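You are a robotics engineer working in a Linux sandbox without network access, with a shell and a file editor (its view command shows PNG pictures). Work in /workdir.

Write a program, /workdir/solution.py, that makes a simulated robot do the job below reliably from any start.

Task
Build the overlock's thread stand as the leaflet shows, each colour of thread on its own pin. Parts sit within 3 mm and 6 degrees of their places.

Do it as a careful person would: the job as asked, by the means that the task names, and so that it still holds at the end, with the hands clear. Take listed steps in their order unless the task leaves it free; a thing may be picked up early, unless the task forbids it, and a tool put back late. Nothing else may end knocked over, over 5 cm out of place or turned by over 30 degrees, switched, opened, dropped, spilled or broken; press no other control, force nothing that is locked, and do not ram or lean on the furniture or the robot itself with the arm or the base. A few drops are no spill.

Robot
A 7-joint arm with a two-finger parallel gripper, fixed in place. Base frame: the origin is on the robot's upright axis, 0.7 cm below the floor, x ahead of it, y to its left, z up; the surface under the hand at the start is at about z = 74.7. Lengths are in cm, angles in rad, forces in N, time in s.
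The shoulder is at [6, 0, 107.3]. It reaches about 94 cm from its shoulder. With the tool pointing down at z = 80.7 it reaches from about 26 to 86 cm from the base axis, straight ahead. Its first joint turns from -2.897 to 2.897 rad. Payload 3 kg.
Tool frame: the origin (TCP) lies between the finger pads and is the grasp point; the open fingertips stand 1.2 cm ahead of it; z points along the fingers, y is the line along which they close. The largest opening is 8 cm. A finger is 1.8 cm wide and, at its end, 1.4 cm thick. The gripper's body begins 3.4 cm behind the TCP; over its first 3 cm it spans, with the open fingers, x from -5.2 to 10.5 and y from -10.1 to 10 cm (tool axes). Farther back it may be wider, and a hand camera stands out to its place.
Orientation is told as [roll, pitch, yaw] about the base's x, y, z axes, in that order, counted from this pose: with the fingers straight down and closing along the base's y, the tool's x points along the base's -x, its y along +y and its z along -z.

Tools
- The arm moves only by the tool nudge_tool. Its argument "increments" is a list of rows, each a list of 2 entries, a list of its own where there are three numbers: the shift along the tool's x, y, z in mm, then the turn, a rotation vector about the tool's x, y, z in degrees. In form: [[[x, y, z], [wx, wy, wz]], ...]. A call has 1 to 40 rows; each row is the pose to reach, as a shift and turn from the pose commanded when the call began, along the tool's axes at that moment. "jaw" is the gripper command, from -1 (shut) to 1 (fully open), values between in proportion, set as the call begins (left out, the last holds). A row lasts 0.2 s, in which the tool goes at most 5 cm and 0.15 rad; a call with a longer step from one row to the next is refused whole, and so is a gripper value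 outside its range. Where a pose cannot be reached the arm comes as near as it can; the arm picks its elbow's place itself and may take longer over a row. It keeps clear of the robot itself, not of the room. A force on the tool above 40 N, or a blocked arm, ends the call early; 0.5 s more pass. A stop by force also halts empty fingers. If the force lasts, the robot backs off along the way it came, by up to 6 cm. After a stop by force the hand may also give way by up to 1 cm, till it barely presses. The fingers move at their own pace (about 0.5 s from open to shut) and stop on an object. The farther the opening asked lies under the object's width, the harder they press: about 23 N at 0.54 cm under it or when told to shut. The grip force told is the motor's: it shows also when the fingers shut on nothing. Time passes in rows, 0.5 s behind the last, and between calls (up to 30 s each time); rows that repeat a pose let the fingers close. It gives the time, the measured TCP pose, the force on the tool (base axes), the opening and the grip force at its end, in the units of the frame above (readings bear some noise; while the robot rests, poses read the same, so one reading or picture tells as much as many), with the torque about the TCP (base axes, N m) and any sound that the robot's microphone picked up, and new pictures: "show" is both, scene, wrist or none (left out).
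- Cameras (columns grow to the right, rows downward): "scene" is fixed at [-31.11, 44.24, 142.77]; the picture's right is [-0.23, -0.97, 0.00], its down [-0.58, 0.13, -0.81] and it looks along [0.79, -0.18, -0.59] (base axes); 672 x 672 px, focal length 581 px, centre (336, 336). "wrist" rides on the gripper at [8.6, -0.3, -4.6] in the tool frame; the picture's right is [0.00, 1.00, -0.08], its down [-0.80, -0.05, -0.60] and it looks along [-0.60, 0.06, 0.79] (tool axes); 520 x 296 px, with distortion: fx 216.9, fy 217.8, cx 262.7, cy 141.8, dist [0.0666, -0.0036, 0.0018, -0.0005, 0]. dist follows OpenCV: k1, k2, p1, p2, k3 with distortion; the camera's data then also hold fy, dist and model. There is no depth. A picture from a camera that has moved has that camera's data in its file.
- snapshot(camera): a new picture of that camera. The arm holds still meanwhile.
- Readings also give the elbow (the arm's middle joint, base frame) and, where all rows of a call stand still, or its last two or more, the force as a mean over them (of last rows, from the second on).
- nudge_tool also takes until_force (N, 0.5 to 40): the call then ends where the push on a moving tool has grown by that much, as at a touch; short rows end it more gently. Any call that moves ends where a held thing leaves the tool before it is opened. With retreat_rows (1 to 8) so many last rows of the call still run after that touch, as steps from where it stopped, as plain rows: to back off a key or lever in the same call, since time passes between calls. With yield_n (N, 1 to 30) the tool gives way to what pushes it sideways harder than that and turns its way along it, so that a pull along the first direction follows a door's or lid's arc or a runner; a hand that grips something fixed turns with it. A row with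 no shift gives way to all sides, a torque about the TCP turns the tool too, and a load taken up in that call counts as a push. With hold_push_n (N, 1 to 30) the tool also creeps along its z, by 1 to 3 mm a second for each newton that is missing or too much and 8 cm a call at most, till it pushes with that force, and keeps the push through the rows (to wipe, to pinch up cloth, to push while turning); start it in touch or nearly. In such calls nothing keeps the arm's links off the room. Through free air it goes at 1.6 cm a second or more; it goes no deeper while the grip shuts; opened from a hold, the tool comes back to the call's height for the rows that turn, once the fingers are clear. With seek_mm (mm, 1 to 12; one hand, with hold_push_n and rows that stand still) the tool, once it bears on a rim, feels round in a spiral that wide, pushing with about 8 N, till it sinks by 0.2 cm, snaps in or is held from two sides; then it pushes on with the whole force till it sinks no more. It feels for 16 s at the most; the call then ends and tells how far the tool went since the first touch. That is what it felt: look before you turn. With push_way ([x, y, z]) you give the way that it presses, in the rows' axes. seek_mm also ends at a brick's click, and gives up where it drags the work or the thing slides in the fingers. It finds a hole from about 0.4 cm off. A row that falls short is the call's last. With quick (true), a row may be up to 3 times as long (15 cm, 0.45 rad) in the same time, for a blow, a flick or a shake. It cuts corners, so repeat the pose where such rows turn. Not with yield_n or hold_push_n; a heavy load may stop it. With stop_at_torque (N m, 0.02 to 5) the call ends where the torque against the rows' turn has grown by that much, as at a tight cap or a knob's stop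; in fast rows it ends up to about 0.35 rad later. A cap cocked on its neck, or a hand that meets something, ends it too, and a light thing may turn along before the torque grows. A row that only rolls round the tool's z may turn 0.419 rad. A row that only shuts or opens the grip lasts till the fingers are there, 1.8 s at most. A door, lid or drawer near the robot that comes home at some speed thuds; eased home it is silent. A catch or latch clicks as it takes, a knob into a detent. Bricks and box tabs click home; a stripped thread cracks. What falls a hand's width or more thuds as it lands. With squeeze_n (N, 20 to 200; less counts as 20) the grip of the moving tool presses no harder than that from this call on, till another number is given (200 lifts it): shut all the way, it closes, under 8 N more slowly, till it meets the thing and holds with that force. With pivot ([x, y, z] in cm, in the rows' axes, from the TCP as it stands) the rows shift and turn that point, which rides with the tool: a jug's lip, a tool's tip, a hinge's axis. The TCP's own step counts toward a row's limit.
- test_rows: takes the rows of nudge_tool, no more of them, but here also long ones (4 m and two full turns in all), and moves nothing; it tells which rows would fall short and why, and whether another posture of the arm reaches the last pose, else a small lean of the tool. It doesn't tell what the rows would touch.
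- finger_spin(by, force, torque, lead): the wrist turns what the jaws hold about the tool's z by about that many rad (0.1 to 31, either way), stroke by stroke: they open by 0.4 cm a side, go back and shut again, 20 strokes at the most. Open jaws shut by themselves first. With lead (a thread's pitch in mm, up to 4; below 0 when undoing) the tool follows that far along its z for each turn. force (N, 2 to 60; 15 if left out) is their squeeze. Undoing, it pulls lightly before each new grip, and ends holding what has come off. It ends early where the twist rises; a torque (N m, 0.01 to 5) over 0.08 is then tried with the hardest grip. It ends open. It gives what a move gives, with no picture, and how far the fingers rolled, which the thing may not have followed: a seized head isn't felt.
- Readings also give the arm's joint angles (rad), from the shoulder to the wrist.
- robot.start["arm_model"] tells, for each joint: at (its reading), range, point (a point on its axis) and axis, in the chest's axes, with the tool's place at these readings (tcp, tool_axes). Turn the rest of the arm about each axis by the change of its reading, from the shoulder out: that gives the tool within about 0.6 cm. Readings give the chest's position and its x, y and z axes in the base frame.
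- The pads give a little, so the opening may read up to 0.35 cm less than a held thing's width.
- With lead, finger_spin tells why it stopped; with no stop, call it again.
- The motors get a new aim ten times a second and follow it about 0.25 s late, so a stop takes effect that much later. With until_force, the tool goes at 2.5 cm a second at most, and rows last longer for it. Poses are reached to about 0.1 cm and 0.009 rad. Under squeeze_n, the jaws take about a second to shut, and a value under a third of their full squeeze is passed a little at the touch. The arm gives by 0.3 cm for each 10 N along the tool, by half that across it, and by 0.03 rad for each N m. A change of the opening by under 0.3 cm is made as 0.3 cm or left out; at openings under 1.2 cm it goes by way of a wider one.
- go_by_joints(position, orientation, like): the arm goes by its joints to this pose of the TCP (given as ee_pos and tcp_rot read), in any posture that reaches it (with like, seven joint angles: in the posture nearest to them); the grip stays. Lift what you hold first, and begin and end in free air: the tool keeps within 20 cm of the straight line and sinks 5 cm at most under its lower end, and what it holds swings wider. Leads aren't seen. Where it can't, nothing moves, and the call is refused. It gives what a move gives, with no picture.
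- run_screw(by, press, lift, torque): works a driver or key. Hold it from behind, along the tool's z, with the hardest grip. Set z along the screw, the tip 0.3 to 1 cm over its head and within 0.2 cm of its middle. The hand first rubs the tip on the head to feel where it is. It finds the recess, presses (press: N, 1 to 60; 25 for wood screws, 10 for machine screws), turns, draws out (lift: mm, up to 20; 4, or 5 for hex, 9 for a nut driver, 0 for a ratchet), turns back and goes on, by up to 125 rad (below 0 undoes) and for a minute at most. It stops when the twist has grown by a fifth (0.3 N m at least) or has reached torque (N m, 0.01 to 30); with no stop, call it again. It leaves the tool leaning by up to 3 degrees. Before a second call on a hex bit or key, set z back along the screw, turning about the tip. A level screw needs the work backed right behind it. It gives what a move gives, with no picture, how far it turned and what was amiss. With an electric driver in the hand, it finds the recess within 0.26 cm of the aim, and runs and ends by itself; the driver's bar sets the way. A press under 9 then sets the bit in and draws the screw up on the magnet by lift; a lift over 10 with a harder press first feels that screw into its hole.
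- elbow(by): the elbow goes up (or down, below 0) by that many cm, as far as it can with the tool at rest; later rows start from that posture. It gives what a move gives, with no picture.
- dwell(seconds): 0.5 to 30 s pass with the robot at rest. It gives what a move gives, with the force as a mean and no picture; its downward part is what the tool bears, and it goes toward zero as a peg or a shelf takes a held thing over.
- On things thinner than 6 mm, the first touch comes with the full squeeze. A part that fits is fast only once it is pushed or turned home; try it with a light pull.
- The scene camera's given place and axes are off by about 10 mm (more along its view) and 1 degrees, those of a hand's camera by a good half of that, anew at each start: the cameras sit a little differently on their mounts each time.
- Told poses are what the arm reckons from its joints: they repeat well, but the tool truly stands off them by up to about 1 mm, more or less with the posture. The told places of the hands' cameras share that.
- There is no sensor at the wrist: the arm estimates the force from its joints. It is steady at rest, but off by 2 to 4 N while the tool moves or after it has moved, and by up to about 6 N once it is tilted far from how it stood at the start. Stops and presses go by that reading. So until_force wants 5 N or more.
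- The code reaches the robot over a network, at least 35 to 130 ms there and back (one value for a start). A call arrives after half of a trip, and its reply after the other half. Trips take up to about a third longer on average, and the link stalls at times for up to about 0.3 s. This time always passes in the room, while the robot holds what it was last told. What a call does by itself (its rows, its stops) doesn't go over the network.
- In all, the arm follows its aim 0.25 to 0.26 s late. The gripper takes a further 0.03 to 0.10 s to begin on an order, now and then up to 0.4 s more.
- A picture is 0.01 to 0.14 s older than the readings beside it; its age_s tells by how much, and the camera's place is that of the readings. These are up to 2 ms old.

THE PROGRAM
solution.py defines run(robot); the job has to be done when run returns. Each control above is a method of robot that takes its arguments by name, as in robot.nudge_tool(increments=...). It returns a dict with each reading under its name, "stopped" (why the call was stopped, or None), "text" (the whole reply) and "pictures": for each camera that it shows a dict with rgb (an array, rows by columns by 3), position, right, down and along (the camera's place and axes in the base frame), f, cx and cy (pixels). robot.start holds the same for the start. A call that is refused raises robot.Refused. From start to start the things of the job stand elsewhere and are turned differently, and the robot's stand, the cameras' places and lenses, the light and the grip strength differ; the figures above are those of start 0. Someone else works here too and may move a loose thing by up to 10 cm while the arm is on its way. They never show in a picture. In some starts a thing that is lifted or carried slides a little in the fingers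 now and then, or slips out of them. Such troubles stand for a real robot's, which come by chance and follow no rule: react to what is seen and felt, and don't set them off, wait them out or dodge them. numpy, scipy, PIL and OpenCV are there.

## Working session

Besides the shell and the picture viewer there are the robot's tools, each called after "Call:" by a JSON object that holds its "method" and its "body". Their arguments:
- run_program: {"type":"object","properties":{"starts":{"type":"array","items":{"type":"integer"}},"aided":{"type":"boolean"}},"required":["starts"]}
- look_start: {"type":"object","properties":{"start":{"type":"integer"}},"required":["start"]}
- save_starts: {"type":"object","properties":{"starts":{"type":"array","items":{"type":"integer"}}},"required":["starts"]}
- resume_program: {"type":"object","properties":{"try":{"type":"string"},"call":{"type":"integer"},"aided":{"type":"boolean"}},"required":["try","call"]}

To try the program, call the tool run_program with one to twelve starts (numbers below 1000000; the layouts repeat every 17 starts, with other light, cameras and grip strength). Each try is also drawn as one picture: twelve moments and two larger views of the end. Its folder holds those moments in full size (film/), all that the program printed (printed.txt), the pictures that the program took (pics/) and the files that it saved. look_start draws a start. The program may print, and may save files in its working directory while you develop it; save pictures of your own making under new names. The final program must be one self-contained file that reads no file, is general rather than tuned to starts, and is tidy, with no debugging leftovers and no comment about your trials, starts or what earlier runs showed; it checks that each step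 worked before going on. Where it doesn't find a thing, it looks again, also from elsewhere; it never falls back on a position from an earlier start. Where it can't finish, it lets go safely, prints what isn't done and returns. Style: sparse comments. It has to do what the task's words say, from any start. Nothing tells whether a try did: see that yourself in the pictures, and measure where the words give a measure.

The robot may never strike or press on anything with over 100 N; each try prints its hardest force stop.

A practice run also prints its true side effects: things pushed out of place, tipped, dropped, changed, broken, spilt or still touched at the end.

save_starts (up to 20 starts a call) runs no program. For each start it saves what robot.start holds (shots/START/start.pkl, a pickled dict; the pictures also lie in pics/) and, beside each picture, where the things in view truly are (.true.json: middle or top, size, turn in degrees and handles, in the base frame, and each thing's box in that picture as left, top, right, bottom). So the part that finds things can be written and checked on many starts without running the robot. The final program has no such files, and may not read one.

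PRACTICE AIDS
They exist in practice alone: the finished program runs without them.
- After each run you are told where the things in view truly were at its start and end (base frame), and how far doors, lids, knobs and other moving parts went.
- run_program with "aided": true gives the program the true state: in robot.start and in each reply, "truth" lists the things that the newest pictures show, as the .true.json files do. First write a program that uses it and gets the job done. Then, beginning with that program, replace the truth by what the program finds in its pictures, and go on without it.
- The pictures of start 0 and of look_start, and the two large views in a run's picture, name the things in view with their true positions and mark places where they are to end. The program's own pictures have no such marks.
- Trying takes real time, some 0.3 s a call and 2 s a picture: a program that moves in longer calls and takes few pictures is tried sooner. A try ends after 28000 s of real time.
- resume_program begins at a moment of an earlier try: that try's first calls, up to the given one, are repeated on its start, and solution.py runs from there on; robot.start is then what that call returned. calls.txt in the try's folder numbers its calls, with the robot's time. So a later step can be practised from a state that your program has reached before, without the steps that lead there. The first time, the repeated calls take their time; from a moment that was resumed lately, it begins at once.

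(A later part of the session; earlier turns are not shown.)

```bash
cd /workdir; cat src/a_head.py src/b_chain.py src/c_shapes.py src/d_dims.py
```

```text
"""Builds the overlock's thread stand as its leaflet shows. Lengths are in cm, angles in rad."""
import collections
import copy
import itertools

import cv2
import numpy as np
from scipy import ndimage
from scipy.spatial import KDTree
from scipy.spatial.transform import Rotation

UP = np.array([0.0, 0.0, 1.0])


class Trouble(Exception):
    """A step did not work, and may be tried again."""


class DeadEnd(Exception):
    """The job can't be finished."""


# ---------------------------------------------------------------- poses

def unit(v):
    return v / (np.linalg.norm(v, axis=-1, keepdims=True) + 1e-12)


def wrap(angle, period=2 * np.pi):
    return (angle + period / 2) % period - period / 2


def rigid(shift=(0, 0, 0), turn=(0, 0, 0)):
    pose = np.eye(4)
    pose[:3, :3] = cv2.Rodrigues(np.array(turn, float))[0]
    pose[:3, 3] = shift
    return pose


def upright(position, yaw=0.0):
    return rigid(position, (0, 0, yaw))


def inverse(pose):
    return np.linalg.inv(pose)


def carry(pose, points):
    return np.asarray(points, float) @ pose[:3, :3].T + pose[:3, 3]


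def shifted(pose, shift):
    pose = pose.copy()
    pose[..., :3, 3] += shift
    return pose


def yaw_of(pose):
    return np.arctan2(pose[..., 1, 0], pose[..., 0, 0])


def levelled(pose):
    """The pose rolled about its z axis till its y axis is level."""
    x, y, z = pose[:3, 2]
    return upright(pose[:3, 3], np.arctan2(y, x)) @ rigid(turn=(0, np.arctan2(np.hypot(x, y), z), 0))


def turn_between(a, b):
    """The rotation vector, in base axes, that takes pose a to pose b."""
    return Rotation.from_matrix(b[..., :3, :3] @ np.swapaxes(a[..., :3, :3], -1, -2)).as_rotvec()


def blend(a, b, share):
    pose = rigid(turn=turn_between(a, b) * share) @ a
    pose[:3, 3] = a[:3, 3] + share * (b[:3, 3] - a[:3, 3])
    return pose


def distance(a, b):
    return np.linalg.norm(a[..., :3, 3] - b[..., :3, 3], axis=-1)


def angle_between(a, b):
    return np.linalg.norm(turn_between(a, b), axis=-1)


def tool_pose(position, heading, tilt=0.0):
    """The camera's side faces the heading, and the fingers lean that way by the tilt."""
    return upright(position, heading) @ rigid(turn=(0, -tilt, 0)) @ np.diag([1.0, -1, -1, 1])


# ---------------------------------------------------------------- the arm

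class Chain:
    """Kinematics for many postures at once."""

    def __init__(self, start):
        model = start["arm_model"]
        chest = np.eye(4)
        chest[:3, :3], chest[:3, 3] = np.transpose(start["chest axes"]), start["chest position"]
        self.at = np.array(model["at"])
        self.low, self.high = np.transpose(model["range"])
        self.points = carry(chest, model["point"])
        self.axes = unit(np.array(model["axis"]) @ chest[:3, :3].T)
        turn = Rotation.from_matrix(np.transpose(model["tool_axes"])).as_rotvec()
        self.tool = chest @ rigid(model["tcp"], turn)
        self.shoulder = self.points[1]
        self.skews = np.cross(np.eye(3), self.axes[:, None])

    def forward(self, q):
        """The tool's poses, and the joints' points and axes."""
        pose = np.tile(np.eye(4), (len(q), 1, 1))
        points, axes = np.empty((2, len(q), 7, 3))
        for i, (point, axis, skew) in enumerate(zip(self.points, self.axes, self.skews)):
            points[:, i] = pose[:, :3, :3] @ point + pose[:, :3, 3]
            axes[:, i] = pose[:, :3, :3] @ axis
            angle = (q[:, i] - self.at[i])[:, None, None]
            step = np.tile(np.eye(4), (len(q), 1, 1))
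            step[:, :3, :3] += np.sin(angle) * skew + (1 - np.cos(angle)) * (skew @ skew)
            step[:, :3, 3] = point - step[:, :3, :3] @ point
            pose = pose @ step
        return pose @ self.tool, points, axes

    def cramp(self, q):
        """How far each joint is into the last stretch of its range, with a sign."""
        return np.maximum(q - self.high + 0.45, 0) - np.maximum(self.low + 0.45 - q, 0)

    def strain(self, q):
        return 0.5 * q[:, 2] ** 2 + 0.1 * q[:, 4] ** 2 + 6 * (self.cramp(q) ** 2).sum(1)

    def solve(self, q, goals, steps=8, easing=0):
        """Postures for the goals and which of them get there; the first steps also ease them."""
        q = np.array(q, float)
        for step in range(steps + easing + 1):
            pose, points, axes = self.forward(q)
            error = np.hstack([(goals[:, :3, 3] - pose[:, :3, 3]) / 50, turn_between(pose, goals)])
            if step == steps + easing:
                break
            jac = np.concatenate([np.cross(axes, pose[:, None, :3, 3] - points) / 50, axes], 2)
            wish = np.zeros_like(q)
            if step < easing:
                wish = -0.9 * self.cramp(q) - q * [0, 0, 0.25, 0, 0.05, 0, 0]
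            rest = error - np.einsum("nj,njk->nk", wish, jac)
            gram = jac.transpose(0, 2, 1) @ jac + 2e-4 * np.eye(6)
            move = wish + (jac @ np.linalg.solve(gram, rest[..., None]))[..., 0]
            move /= np.maximum(1, np.abs(move).max(1, keepdims=True) / 0.35)
            q = np.clip(q + move, self.low + 0.06, self.high - 0.06)
            q[:, 3] = np.maximum(q[:, 3], 0.6)
        return q, np.abs(error).max(1) < 1e-3

    def postures(self, goals):
        """An easy, elbow-up posture for each goal, and its strain (infinite if there is none)."""
        bearing = np.arctan2(*(goals[:, 1::-1, 3] - self.shoulder[1::-1]).T)
        middle = (self.low[6] + self.high[6]) / 2
        heading = np.arctan2(goals[:, 0, 1], -goals[:, 1, 1])
        seeds = np.tile([0, 0.4, 0, 1.8, 0, 0.8, 0], (len(goals), 1))
        seeds[:, 0] = bearing
        seeds[:, 6] = middle + wrap(bearing - heading - np.pi - middle)
        q, reached = self.solve(seeds, goals, easing=22)
        return q, np.where(reached, self.strain(q), np.inf)


# ---------------------------------------------------------------- the parts' shapes

class Solid:
    """A convex body between two similar outlines at two heights."""

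    def __init__(self, lower, upper):
        self.lower, self.upper = lower, upper
        sides = unit(np.cross(np.roll(lower, -1, 0) - lower, upper - lower))
        self.normals = np.vstack([sides, -UP, UP])
        self.offsets = (self.normals * np.vstack([lower, lower[0], upper[0]])).sum(1)
        self.corners = np.vstack([lower, upper])
        self.middle = self.corners.mean(0)
        self.radius = np.linalg.norm(self.corners - self.middle, axis=1).max()

    def hides(self, points, eye, swell=-0.03):
        slope = (eye - points) @ self.normals.T
        slope[np.abs(slope) < 1e-9] = 1e-9
        crossing = (self.offsets + swell - points @ self.normals.T) / slope
        enter = np.where(slope < 0, crossing, 0).max(1, initial=0)
        return enter < np.where(slope > 0, crossing, 1).min(1, initial=1)

    def surface(self):
        """Points on its sides and top."""
        gap = np.clip(np.ptp(self.corners, axis=0).min() / 6, 1.1, 2.5)

        def spread(a, b):
            return np.linspace(a, b, int(np.linalg.norm(b - a, axis=-1).max() / gap) + 2)

        if len(self.lower) > 4:
            every = 1 if np.ptp(self.lower[:, 0]) > 2 else 4
            return spread(self.lower[::every], self.upper[::every]).reshape(-1, 3)
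        faces = [self.upper] + [(self.lower[i - 1], self.lower[i], self.upper[i], self.upper[i - 1]) for i in range(4)]
        points = np.vstack([spread(*ends) for a, b, c, d in faces for ends in spread(np.array([a, d]), np.array([b, c]))])
        return np.unique(points.round(3), axis=0)


def circle(radius, z, x=0.0, y=0.0, count=16):
    angle = np.arange(count) * 2 * np.pi / count
    return np.column_stack([x + radius * np.cos(angle), y + radius * np.sin(angle), np.full(count, z)])


def oblong(length, width, z, x=0.0, y=0.0):
    return np.array([[-1, -1, 0], [1, -1, 0], [1, 1, 0], [-1, 1, 0]]) * [length / 2, width / 2, 0] + [x, y, z]


def box(length, width, z0, z1, x=0.0, y=0.0):
    return Solid(oblong(length, width, z0, x, y), oblong(length, width, z1, x, y))


def taper(r0, z0, r1, z1, x=0.0, y=0.0):
    return Solid(circle(r0, z0, x, y), circle(r1, z1, x, y))


# A point on an edge: the way into its face, that face's normal, the normal of a face that must
# be turned away, whether its face is lighter (1) or darker (-1) than what lies beyond, its rounding.
EDGE = np.dtype([("point", float, 3), ("tangent", float, 3), ("inward", float, 3),
                 ("face", float, 3), ("back", float, 3), ("shade", float), ("radius", float)])


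EDGE = np.dtype(EDGE.descr + [("group", int)])  # DEV
def edge(points, inward, face, shade=0, back=(0, 0, 0)):
    rows = np.zeros(len(points), EDGE)
    rows["point"], rows["inward"], rows["face"] = points, inward, face
    rows["tangent"] = np.cross(rows["inward"], rows["face"])
    rows["back"], rows["shade"] = back, shade
    rows["group"] = 99  # DEV
    return rows


def between(a, b, gap):
    count = max(3, int(np.linalg.norm(b - a) / gap))
    return a + (b - a) * np.linspace(0, 1, count + 2)[1:-1, None]


def round_edge(radius, z, shade, count, x=0.0, y=0.0, hole=False):
    points = circle(radius, z, x, y, count)
    return edge(points, unit([x, y, z] - points) * (-1 if hole else 1), UP, shade)


def brink(points, outward, below, above, shade=0):
    """A level edge, where it is part of the outline; its two faces look up by these many degrees."""
    a, b = (outward * np.cos(angle) + UP * np.sin(angle) for angle in np.radians([below, above]))
    return np.hstack([edge(points, unit(np.cross(face, np.cross(face, back))), face, shade, back)
                      for face, back in ((a, b), (b, a))])


def round_brink(radius, z, below, above, shade, count):
    return brink(circle(radius, z, count=count), circle(1, 0, count=count), below, above, shade)


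def square_edge(corners, shade, gap, sides=range(4), hole=False):
    pairs = [(corners[i], corners[(i + 1) % 4]) for i in sides]
    return np.hstack([edge(between(a, b, gap), np.cross(UP, unit(b - a)) * (-1 if hole else 1), UP, shade)
                      for a, b in pairs])


def square_foot(corners, gap):
    return np.hstack([brink(between(a, b, gap), np.cross(unit(b - a), UP), -90, 0)
                      for a, b in zip(corners, np.roll(corners, -1, 0))])


def slab_edges(length, width, top, radius, gap):
    """The rounded top edges of a dark slab: its far outline, and where its near sides turn dark."""
    rows = []
    corners = oblong(length - 2 * radius, width - 2 * radius, top - radius)
    for a, b in zip(corners, np.roll(corners, -1, 0)):
        out = np.cross(unit(b - a), UP)
        near = between(a, b, 2 * gap) + radius * (0.15 * out + 0.75 * UP)
        rows += [edge(near, -out, UP, 1, -out), edge(between(a, b, gap), -out, UP, -1, out)]
        rows[-1]["radius"] = radius
    return np.hstack(rows)


def post_edges(width, z0, z1, gap, x=0.0, y=0.0):
    """The upright edges of a square post."""
    rows = []
    for sx, sy in itertools.product((-1, 1), repeat=2):
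        foot = np.array([x + sx * width / 2, y + sy * width / 2, z0])
        a, b = np.array([sx, 0, 0]), np.array([0, sy, 0])
        points = between(foot, foot + UP * (z1 - z0), gap)
        rows += [edge(points, -b, a, back=-a), edge(points, -a, b, back=a)]
    return np.hstack(rows)


ROUND = 24
Grip = collections.namedtuple("Grip", "point heading width cost firm", defaults=[True])


class Shape:
    """A kind of part at its nominal size, standing on z = 0; it looks the same in so many turns."""

    def __init__(self, name, tones, solids, edges, flanks=(), turns=1, grips=(), topples=(), dyed=None):
        self.name, self.tones, self.solids, self.flanks = name, tones, solids, flanks
        self.turns, self.grips = turns, grips
        self.spins = np.array([upright((0, 0, 0), 2 * np.pi * k / turns) for k in range(turns)])
        self.edges = np.hstack(edges)
        self.edges["group"] = np.hstack([np.full(len(e), i) for i, e in enumerate(edges)])  # DEV
        self.cloud = np.vstack([solid.surface() for solid in solids])
        self.core = np.vstack([0.3 * solid.middle + 0.7 * solid.surface() for solid in solids])
        self.dyed = dyed.surface() if dyed else self.core
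        self.height = self.cloud[:, 2].max()
        rests = [rigid(turn=(0, np.radians(angle), 0)) for angle in (0, *topples)]
        self.rests = [shifted(rest, -UP * carry(rest, self.cloud)[:, 2].min()) for rest in rests]

    def outline(self, eye):
        """The edges that face an eye, with the outlines of the round flanks."""
        sight = unit(eye - self.edges["point"])
        facing = (sight * self.edges["face"]).sum(1) > np.where(self.edges["back"].any(1), 0, 0.1)
        edges = self.edges.copy()
        across = unit(np.cross(sight, edges["tangent"]))
        edges["point"] -= across * (np.sign((across * edges["inward"]).sum(1)) * edges["radius"])[:, None]
        rows = [edges[facing & ((sight * edges["back"]).sum(1) <= 0)]]
        for r0, z0, r1, z1, x, y, shade, count in self.flanks:
            slope = (r1 - r0) / (z1 - z0)
            cosine = (r0 + slope * (eye[2] - z0)) / (np.hypot(eye[0] - x, eye[1] - y) + 1e-9)
            for side in (-1, 1) if abs(cosine) < 0.8 else ():
                angle = np.arctan2(eye[1] - y, eye[0] - x) + side * np.arccos(cosine)
                out = np.array([np.cos(angle), np.sin(angle), 0])
                points = between(out * r0 + [x, y, z0], out * r1 + [x, y, z1], (z1 - z0) / count)
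                rows.append(edge(points, -out, UP, shade))
                rows[-1]["tangent"] = unit(points[-1] - points[0])
        return np.hstack(rows)



PLATE_TOP, PIN_TOP, SOCKET_TOP = 1.4, 8.4, 4.2
PINS = [(x, -1.85) for x in (-11.7, -3.9, 3.9, 11.7)]
SOCKET = (0.0, 3.93)
STEM = SOCKET[1] - PINS[0][1]
DISH_FLOOR, MAST_SHOULDER, MAST_TOP, BLOCK_FLOOR = 0.4, 19.1, 21.2, 0.8
TENON = (MAST_SHOULDER + MAST_TOP) / 2

# A tone is the lightness, redness and blueness of a thing against the table, on a log scale.
THREADS = {"yellow": (-0.55, 0.42, -0.85), "red": (-1.05, 1.25, 0.25),
           "blue": (-1.1, -0.2, 0.55), "white": (0.0, 0.09, 0.04)}
BRASS = (-0.4, 0.35, -0.75)

BASE = Shape(
    "base", {None: (-0.33, 0.015, 0.06)},
    [box(31.6, 11.4, 0, PLATE_TOP), box(2.6, 2.6, PLATE_TOP, SOCKET_TOP, *SOCKET)]
    + [taper(0.35, PLATE_TOP, 0.35, PIN_TOP, *pin) for pin in PINS],
    [slab_edges(31.7, 11.5, PLATE_TOP - 0.1, 0.3, 0.7),
     square_edge(oblong(2.6, 2.6, SOCKET_TOP, *SOCKET), 0, 0.4),
     square_edge(oblong(1.56, 1.56, SOCKET_TOP, *SOCKET), 1, 0.25, hole=True)],
    [(0.35, PLATE_TOP + 0.4, 0.35, PIN_TOP - 0.5, *pin, 0, 10) for pin in PINS])
DISH = Shape(
    "dish", {None: (0.5, 0.09, 0.06)},
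    [taper(2.9, 0, 2.9, 1.0)],
    [round_edge(2.91, 1.02, 1, 36), round_edge(2.62, 1.0, 1, 36, hole=True),
     round_edge(0.42, DISH_FLOOR, 1, 12, hole=True), round_brink(2.84, 0, -90, 0, 0, 24)],
    turns=ROUND, grips=[Grip((0, 0, 1.0), 0, 5.75, 0)])
ADAPTER = Shape(
    "adapter", {None: (-1.4, 0.06, 0.07)},
    [taper(1.4, 0, 1.12, 4.0)],
    [round_edge(0.43, 4.0, 1, 20, hole=True),
     round_brink(1.35, 0, -90, 4, -1, 14), round_brink(1.05, 3.88, 4, 90, -1, 14)],
    [(1.43, 0, 1.16, 4.0, 0, 0, -1, 12)],
    turns=ROUND, topples=[94, 180],
    grips=[Grip((0, 0, 3.1), 0, 2.5, 0), Grip((0, 0, 3.9), 0, 2.4, 0.5), Grip((0, 0, -0.2), 0, 2.8, 3, False)])
CONE = Shape(
    "cone", THREADS,
    [taper(1.75, 0, 1.2, 9.5), taper(1.9, 0.7, 2.4, 1.5), taper(2.4, 1.5, 1.9, 8.2)],
    [round_edge(1.26, 9.5, 1, 24), round_edge(0.92, 9.5, 1, 24, hole=True),
     round_brink(2.34, 1.36, -32, 4, 0, 24), round_brink(1.75, 0, -90, 4, 0, 20)],
    [(2.4, 1.5, 1.9, 8.2, 0, 0, 0, 16)],
    turns=ROUND, topples=[94], dyed=taper(2.05, 2.5, 1.65, 7.5),
    grips=[Grip((0, 0, 7.3), 0, 4.0, 0), Grip((0, 0, 5.0), 0, 4.3, 1), Grip((0, 0, 2.8), 0, 4.6, 3, False)])
MAST = Shape(
    "mast", {None: (-0.55, 0.06, -0.04)},
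    [box(1.4, 1.4, 0, MAST_SHOULDER), box(0.9, 0.9, MAST_SHOULDER, MAST_TOP)],
    [post_edges(1.36, 0, MAST_SHOULDER, 0.6), post_edges(0.87, MAST_SHOULDER, MAST_TOP, 0.3),
     square_edge(oblong(1.36, 1.36, MAST_SHOULDER), 0, 0.3), square_foot(oblong(1.36, 1.36, 0), 0.12),
     square_edge(oblong(0.87, 0.87, MAST_TOP), 0, 0.2)],
    turns=4, grips=[Grip((0, 0, z), 0, 1.4, 0.15 * (18.5 - z)) for z in (18.5, 16, 14, 12, 10, 8, 5.5, 3)], topples=[90])
GUIDE = Shape(
    "guide arm", {None: (0.12, 0.05, 0.12)},
    [box(25.6, 1.6, 0, 1.0, 0, -STEM), box(1.2, STEM, 0, 1.0, 0, -STEM / 2), box(2.2, 2.2, 0, 2.0)],
    [square_edge(oblong(25.6, 1.6, 1.0, 0, -STEM), 0, 0.9, (0, 2)),
     square_edge(oblong(25.6, 1.6, 1.0, 0, -STEM), 0, 0.4, (1, 3)),
     square_edge(oblong(1.13, 3.8, 1.0, 0, -3.0), 0, 0.5, (1, 3)),
     square_edge(oblong(2.15, 2.15, 2.0), 0, 0.3), square_foot(oblong(2.15, 2.15, 0), 0.15),
     square_edge(oblong(1.04, 1.04, 2.0), 1, 0.25, hole=True)]
    + [round_edge(0.3, 1.12, 1, 8, x, -STEM, hole=True) for x, _ in PINS],
    grips=[Grip((0, y, 1.0), side * np.pi / 2, width, cost, y == 0)
           for y, width, cost in ((0, 2.2, 1), (-3.3, 1.2, 0)) for side in (-1, 1)]
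    + [Grip((x, -STEM, 1.0), heading, 1.6, 2, False) for x in (-2, 2) for heading in (0, np.pi)])
# The guide arm's weight takes up the play in both square joints.
SAG = rigid((0, -0.5, -0.05), (0.07, 0, 0))
BLOCK = Shape(
    "mast's block", {None: (-0.3, 0.23, -0.18)},
    [box(7, 7, 0, 2.8)], [square_edge(oblong(6.95, 6.95, 2.8), 0, 0.6)], turns=4)

# The leaflet's page: x runs along its lines and y up its slope.
PAGE = rigid((0, -9.8, 0), (np.radians(60), 0, 0))
PAGE_CORNERS = carry(PAGE, oblong(41.6, 29.85, 0, 0, 15.45))
PAGE_CONES = np.array([[(x + 1.93 * i, y - 0.43 * i, 0) for i in range(4)] for x, y in ((11.8, 21.2), (1.8, 7.25))])
LEAFLET = Shape(
    "leaflet", {None: (0.35, 0.09, 0.06)},
    [Solid(oblong(41.6, 19.4, 0, 0, -0.15), oblong(41.6, 0.4, 26.3, 0, 5.5))],
    [edge(between(a, b, 1.5), np.cross(PAGE[:3, 2], unit(b - a)), PAGE[:3, 2] * side)
     for i, (a, b) in enumerate(zip(PAGE_CORNERS, np.roll(PAGE_CORNERS, -1, 0))) for side in (1, -1) if i or side > 0]
    + [edge(between(a, b, 1.5), np.cross(UP, unit(b - a)), UP, 0, PAGE[:3, 2])
       for a, b in itertools.pairwise(oblong(41.6, 12, 0.3, 0, 3.55)[[1, 2, 3, 0]])])
```

```bash
cd /workdir; cat src/e_view.py src/g_arm.py
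```

```text
class Part:
    """A thing in the room: its shape, size and where it is believed to be."""

    def __init__(self, shape, pose, scale=1.0, colour=None):
        self.shape, self.pose, self.scale, self.colour = shape, pose, scale, colour

    def __str__(self):
        return f"{self.colour} {self.shape.name}" if self.colour else self.shape.name

    def at(self, pose):
        return Part(self.shape, pose, self.scale, self.colour)

    def world(self, points):
        return carry(self.pose, np.asarray(points) * self.scale)

    def local(self, points):
        return carry(inverse(self.pose), points) / self.scale

    def middle(self):
        return self.world(UP * self.shape.height / 2)

    def centred(self):
        return shifted(self.pose, self.middle() - self.pose[:3, 3])

    def nudged(self, move):
        return self.at(self.centred() @ move @ inverse(self.centred()) @ self.pose)

    def cloud(self):
        return self.world(self.shape.cloud)

    def bottom(self):
        return self.cloud()[:, 2].min()

    def stands(self):
        return self.pose[2, 2] > 0.9

    def resting(self, rest, spot=(0, 0, 0), yaw=0.0):
        """Its pose when it rests on one of its sides, with its middle over a spot."""
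        pose = shifted(rest, rest[:3, 3] * (self.scale - 1))
        return upright(spot, yaw) @ shifted(pose, -self.at(pose).middle() * [1, 1, 0])

    def neighbours(self, others, within):
        tree = KDTree(self.cloud())
        return [other for other in others if other is not self and tree.query(other.cloud())[0].min() < within]

    def contains(self, points):
        points = self.local(points)
        return np.any([(points @ solid.normals.T < solid.offsets).all(1) for solid in self.shape.solids], 0)

    def hides(self, points, eye, own=False):
        points, eye = self.local(points), self.local(eye)
        hidden, sight = np.zeros(len(points), bool), unit(points - eye)
        for solid in self.shape.solids[own:]:
            toward = solid.middle - eye
            if toward @ toward - (sight @ toward).max() ** 2 < solid.radius ** 2:
                hidden |= solid.hides(points, eye, -0.05 * own)
        return hidden


# ---------------------------------------------------------------- seeing

OPPONENT = np.array([[0.3, 0.5, 0.2], [1.6, -1.6, 0.0], [-0.5, -0.5, 1.0]], np.float32)
TONE = np.array([[0.3, 0.5, 0.2], [1, -1, 0], [0, -1, 1]], np.float32)


def sample(image, pixels):
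    flat = np.float32(pixels).reshape(-1, 2)
    grid = np.resize(flat, (len(flat) // 512 + 1, 512, 2))
    values = cv2.remap(image, grid, None, cv2.INTER_LINEAR, borderMode=cv2.BORDER_REPLICATE)
    return values.reshape(-1, *image.shape[2:])[:len(flat)].reshape(*pixels.shape[:-1], *image.shape[2:])


class View:
    """A picture; `mount` is the correction of its camera's told place, shared by all its views."""

    def __init__(self, picture, mount, tool, opening):
        self.rgb = np.float32(picture["rgb"])
        self.contrast = cv2.GaussianBlur(self.rgb ** 2, (0, 0), 0.6) @ OPPONENT.T
        self.tones = np.log(cv2.GaussianBlur(self.rgb, (0, 0), 0.9) + 6) @ TONE.T
        axes = np.column_stack([picture["right"], picture["down"], picture["along"]])
        self.told = rigid(picture["position"], Rotation.from_matrix(axes).as_rotvec())
        self.focal = np.array([picture["f"], picture.get("fy", picture["f"])])
        self.centre = np.array([picture["cx"], picture["cy"]]) - 0.5
        self.dist = picture.get("dist", np.zeros(5))
        self.mount, self.tool, self.fingers, self.load = mount, tool, fingers(opening), None

    @property
    def pose(self):
        return self.told @ self.mount

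    @property
    def eye(self):
        return self.pose[:3, 3]

    def project(self, points):
        local = carry(inverse(self.pose), points)
        depth = np.maximum(local[..., 2], 1e-3)
        x, y = local[..., 0] / depth, local[..., 1] / depth
        k1, k2, p1, p2, k3 = self.dist
        r2 = np.minimum(x * x + y * y, 2.6)
        gain = 1 + r2 * (k1 + r2 * (k2 + r2 * k3)) + 2 * np.clip(p1 * y + p2 * x, -0.02, 0.02)
        return np.stack([x * gain + p2 * r2, y * gain + p1 * r2], -1) * self.focal + self.centre

    def shows(self, points, border=4):
        """Which points are in the picture, and not behind a finger or the hand's load."""
        pixels = self.project(points)
        seen = ((pixels > border) & (pixels < np.array(self.rgb.shape[1::-1]) - 1 - border)).all(-1)
        back = inverse(self.tool)
        for finger in self.fingers:
            seen[seen] = ~finger.hides(carry(back, points[seen]), carry(back, self.eye), 0.12)
        if self.load and seen.any():
            seen[seen] = ~self.load.hides(points[seen], self.eye)
        return seen


def fingers(opening):
    return [Solid(oblong(2.1, 2.9, -4.0, 0, side * (opening / 2 + 1.55)),
                  oblong(1.8, 1.4, 1.2, 0, side * (opening / 2 + 0.7))) for side in (-1, 1)]


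class Sighting:
    """The edges of a part as measured in one view, within `reach` pixels of where they should be."""

    STEP = 0.5

    def __init__(self, part, view, others=(), reach=2.0, slide=0):
        self.part, self.view = part, view
        edges = part.shape.outline(part.local(view.eye))
        points = part.world(edges["point"])
        seen = view.shows(points)
        for other in {part, *others}:
            if seen.any():
                seen[seen] = ~other.hides(points[seen], view.eye, other is part)
        self.share = seen.mean() if len(seen) else 0.0
        edges, points = edges[seen], points[seen]
        self.edges = edges
        pixels = view.project(points)
        along = unit(view.project(part.world(edges["point"] + 0.01 * edges["tangent"])) - pixels)
        inward = view.project(part.world(edges["point"] + 0.01 * edges["inward"])) - pixels
        self.normals = along[:, ::-1] * [1, -1]
        self.normals *= -np.sign((self.normals * inward).sum(1, keepdims=True))
        self.targets, self.weights = pixels, np.zeros(len(edges))
        if len(edges) < 6:
            return
        span = int((reach + 1.5 * slide) / self.STEP) + 2
        offsets = np.arange(-span, span + 1) * self.STEP
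        strength = self.strength(pixels, along, offsets)
        offsets = offsets[1:-1]
        expected = self.slid(strength, offsets, slide) if slide else np.zeros(len(edges))
        found, peak = self.peaks(strength, offsets, expected, reach)
        self.targets = pixels + self.normals * found[:, None]
        self.weights = peak ** 2 / (1 + peak ** 2)

    def strength(self, pixels, along, offsets):
        """How strong an edge of the right shading is at each offset; 1 is a faint one."""
        lines = pixels[:, None] + self.normals[:, None] * offsets[:, None]
        profile = np.mean([sample(self.view.contrast, lines + along[:, None] * t) for t in (-1, 0, 1)], 0)
        fall = (profile[:, :-2] - profile[:, 2:]) / (2 * self.STEP)
        shade = self.edges["shade"][:, None]
        strength = np.where(shade == 0, np.linalg.norm(fall, axis=2), np.maximum(shade * fall[..., 0], 0))
        level = np.sqrt(profile[..., 0].mean(1, keepdims=True)) + 1
        return strength / (level * (4.0 + 0.05 * level))

    def slid(self, strength, offsets, slide):
        """The offsets that go with the best shift of the whole outline."""
        steps = np.arange(-slide, slide + 0.1, self.STEP * (1 + slide // 8))
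        shifts = np.stack(np.meshgrid(steps, steps), -1).reshape(-1, 2)
        moved = shifts @ self.normals.T
        index = np.rint((moved - offsets[0]) / self.STEP).astype(int)
        score = (strength / (3 + strength))[np.arange(len(strength)), index].mean(1)
        return moved[np.argmax(score * (1 - 0.1 * (shifts ** 2).sum(1) / slide ** 2))]

    def peaks(self, strength, offsets, expected, reach):
        left, middle, right = strength[:, :-2], strength[:, 1:-1], strength[:, 2:]
        away = (offsets[1:-1] - expected[:, None]) / reach
        score = np.sqrt(middle) * np.exp(-away ** 2) * ((middle > left) & (middle >= right) & (abs(away) <= 1))
        best = np.arange(len(score)), score.argmax(1)
        bend = np.minimum(left[best] + right[best] - 2 * middle[best], -1e-6)
        fine = np.clip((left[best] - right[best]) / (2 * bend), -1, 1)
        return offsets[1:-1][best[1]] + fine * self.STEP, middle[best] * (score[best] > 0)

    def misses(self):
        pixels = self.view.project(self.part.world(self.edges["point"]))
        return ((self.targets - pixels) * self.normals).sum(1)

    def agreement(self):
        return self.weights * np.exp(-(self.misses() / 0.9) ** 2)

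    def equations(self, tolerance):
        """The edge points, and the weighted misses with their change as a point moves."""
        points = self.part.world(self.edges["point"])
        moved = self.view.project(points[:, None] + 0.01 * np.eye(3)) - self.view.project(points)[:, None]
        misses = self.misses()
        weights = np.sqrt(self.weights) / (1 + (misses / tolerance) ** 2) / 0.7
        return points, (moved * self.normals[:, None]).sum(2) * weights[:, None] / 0.01, misses * weights


def by_twist(points, slopes, frame):
    """Turns slopes by the points' shifts into slopes by a shift and turn in the frame's own axes."""
    axes = frame[:3, :3]
    return np.hstack([slopes @ axes, np.cross(points - frame[:3, 3], slopes) @ axes])


def by_growth(points, slopes, part):
    return ((points - part.pose[:3, 3]) * slopes).sum(1)


ON_TABLE = (2, 2, 0, 0, 0, 0.3, 0)
ANY_WAY = (2, 2, 2, 0.3, 0.3, 0.3, 0)


def fit(part, views, others=(), freedom=ON_TABLE, frame=None, slide=0):
    """Moves the part onto its edges in the views and tells how well they agree, from 0 to 1.

    `freedom` is how far it may be expected to shift and turn along the axes of `frame`, and to grow."""
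    frame = upright(part.pose[:3, 3]) if frame is None else frame
    grip = inverse(frame) @ part.pose
    total, stiffness = np.zeros(7), 1 / np.maximum(freedom, 1e-5) ** 2
    if part.shape.turns == ROUND and abs(grip[2, 2]) > 0.9:
        stiffness[5] = 1e10
    for reach in (3.0, 2.5, 2.0, 1.5):
        sightings = [Sighting(part, view, others, reach, slide) for view in views]
        for tolerance in (reach + slide, 0.7 * reach + slide / 3, 0.7 * reach):
            normal, pull = np.diag(stiffness), -stiffness * total
            for sighting in sightings:
                points, slopes, misses = sighting.equations(tolerance)
                rows = np.column_stack([by_twist(points, slopes, frame), by_growth(points, slopes, part)])
                normal, pull = normal + rows.T @ rows, pull + rows.T @ misses
            step = np.linalg.solve(normal, pull)
            total += step
            frame = frame @ rigid(step[:3], step[3:6])
            part.pose, part.scale = frame @ grip, part.scale * (1 + step[6])
        slide = slide // 3
    return agreement(sightings)


def agreement(sightings):
    values = np.hstack([[]] + [sighting.agreement() for sighting in sightings])
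    return values.sum() / max(len(values), 12)


def calibrate(parts, views, slide=0, rounds=(3.0, 2.0, 1.5)):
    """Fits the hand camera's mount, the table's height, the parts' size and their places together."""
    mount, first_view = views[0].mount, 8 + 3 * len(parts)
    spread = np.hstack([0.5, 0.5, 1.2, [0.02] * 3, 2, 0.1]
                       + [[2, 2, 1e-5 if part.shape.turns == ROUND else 0.3] for part in parts]
                       + [[0.03] * 3 + [0.0008] * 3] * len(views))
    total = np.zeros(len(spread))
    for reach in rounds:
        sightings = [(i, k, Sighting(part, view, parts, reach, slide))
                     for i, part in enumerate(parts) for k, view in enumerate(views)]
        sightings = [entry for entry in sightings if entry[2].share > 0.4]
        for tolerance in np.array([2 + slide, 1 + slide / 2, 0.7, 0.7]) * reach:
            total[first_view:] = 0
            normal, pull = np.diag(1 / spread ** 2), -total / spread ** 2
            for i, k, sighting in sightings:
                points, slopes, misses = sighting.equations(tolerance)
                camera = -by_twist(points, slopes, views[k].pose)
                place = by_twist(points, slopes, upright(parts[i].pose[:3, 3]))
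                growth = by_growth(points, slopes, parts[i])
                rows = np.column_stack([camera, place[:, 2], growth, place[:, [0, 1, 5]], camera])
                index = np.r_[:8, 8 + 3 * i + np.arange(3), first_view + 6 * k + np.arange(6)]
                normal[np.ix_(index, index)] += rows.T @ rows
                pull[index] += rows.T @ misses
            step = np.linalg.solve(normal, pull)
            total += step
            mount[:] = mount @ rigid(step[:3], step[3:6])
            for part, (x, y, yaw) in zip(parts, step[8:first_view].reshape(-1, 3)):
                part.pose = shifted(part.pose @ upright((0, 0, 0), yaw), (x, y, step[6]))
                part.scale *= 1 + step[7]
        slide = 0
    return sightings, total  # DEV



# ---------------------------------------------------------------- moving

HAND_DOWN = np.diag([-1.0, 1, -1, 1])
BUMP = 18


class Arm:
    """The robot's controls in terms of poses, with its latest readings."""

    def __init__(self, robot):
        self.robot, self.chain, self.mount = robot, Chain(robot.start), np.eye(4)
        self.note(robot.start)
        self.aim, self.bumps = self.pose, 0
        picture = robot.start["pictures"]["wrist"]
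        self.camera = carry(inverse(self.pose), picture["position"])
        self.sight = np.array(picture["along"]) @ self.pose[:3, :3]

    def note(self, reply):
        self.pose = rigid(reply["ee_pos"], Rotation.from_euler("xyz", reply["tcp_rot"]).as_rotvec()) @ HAND_DOWN
        self.q, self.opening = np.array(reply["joint angles"]), reply["gripper_width"]
        self.force, self.stopped = np.array(reply["wrist_force"]), reply.get("stopped")
        return reply

    def call(self, control, **arguments):
        try:
            return self.note(control(**arguments))
        except self.robot.Refused as refusal:
            raise Trouble(f"a move was refused ({refusal})") from refusal

    def follow(self, poses, **options):
        steps = inverse(self.aim) @ np.array(poses)
        rows = np.stack([10 * steps[:, :3, 3], Rotation.from_matrix(steps[:, :3, :3]).as_rotvec(degrees=True)], 1)
        return self.call(self.robot.nudge_tool, increments=rows.tolist(), **options)

    def arrive(self, goal):
        if self.stopped or distance(self.pose, goal) > 1.0 or angle_between(self.pose, goal) > 0.15:
            self.aim = self.pose
            self.bumps += bool(self.stopped) and "left the tool" not in self.stopped
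            raise Trouble("the arm was held up")
        self.aim = goal

    def steps(self, goal, pace):
        count = min(40, int(max(distance(self.aim, goal) / pace, angle_between(self.aim, goal) / 0.08)) + 1)
        return [blend(self.aim, goal, (i + 1) / count) for i in range(count)]

    def line(self, goal, pace=1.5):
        """Goes straight to the goal, by at most `pace` a row; on a way down it is ready to stop at a touch."""
        self.path(self.steps(goal, pace), **({"until_force": BUMP} if goal[2, 3] < self.aim[2, 3] - 1 else {}))

    def rise(self, height, pace=1.5):
        self.line(shifted(self.aim, UP * height), pace)

    def path(self, poses, **options):
        self.follow(poses, **options)
        self.arrive(poses[-1])

    def feel(self, length, pace, force, stir=0.0, way=-UP):
        """Goes one way, in small circles if it stirs, till it touches; tells how far short it stayed."""
        goal, opening = shifted(self.aim, way * length), self.opening
        poses = np.array(self.steps(goal, pace))
        poses[:-1, :3, 3] += np.resize(circle(stir, 0, count=6), (len(poses) - 1, 3))
        self.follow(poses, until_force=force)
        shorts = (poses - self.pose)[:, :3, 3] @ way
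        reached = abs(shorts).argmin()
        self.aim = shifted(poses[reached], -way * shorts[reached]) if self.stopped else goal
        if self.opening < opening / 2 - 0.1:
            raise Trouble("the grip was lost")
        return shorts[-1]

    def swing(self, q):
        count = int(np.abs((q - self.q) * [1, 1, 1, 1, 0.6, 0.6, 0.3]).max() / 0.9) + 1
        postures = np.linspace(self.q, q, count + 1)[1:]
        for posture, pose in zip(postures, self.chain.forward(postures)[0]):
            angles = Rotation.from_matrix((pose @ HAND_DOWN)[:3, :3]).as_euler("xyz")
            try:
                self.call(self.robot.go_by_joints, position=pose[:3, 3].tolist(), orientation=angles.tolist(),
                          like=posture.tolist())
            except Trouble:
                self.creep(posture)
            self.arrive(pose)

    def creep(self, q):
        """Goes the joints' way to a posture by rows, ready to stop at a touch."""
        for poses in np.split(self.chain.forward(np.linspace(self.q, q, 81)[1:])[0], 2):
            self.path(poses, until_force=BUMP)

    def jaws(self, width):
        self.follow([self.aim], jaw=float(np.clip(width / 4 - 1, -1, 1)))

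    def look(self):
        picture = self.follow([self.aim], show="wrist")["pictures"]["wrist"]
        return View(picture, self.mount, self.pose, self.opening)
```

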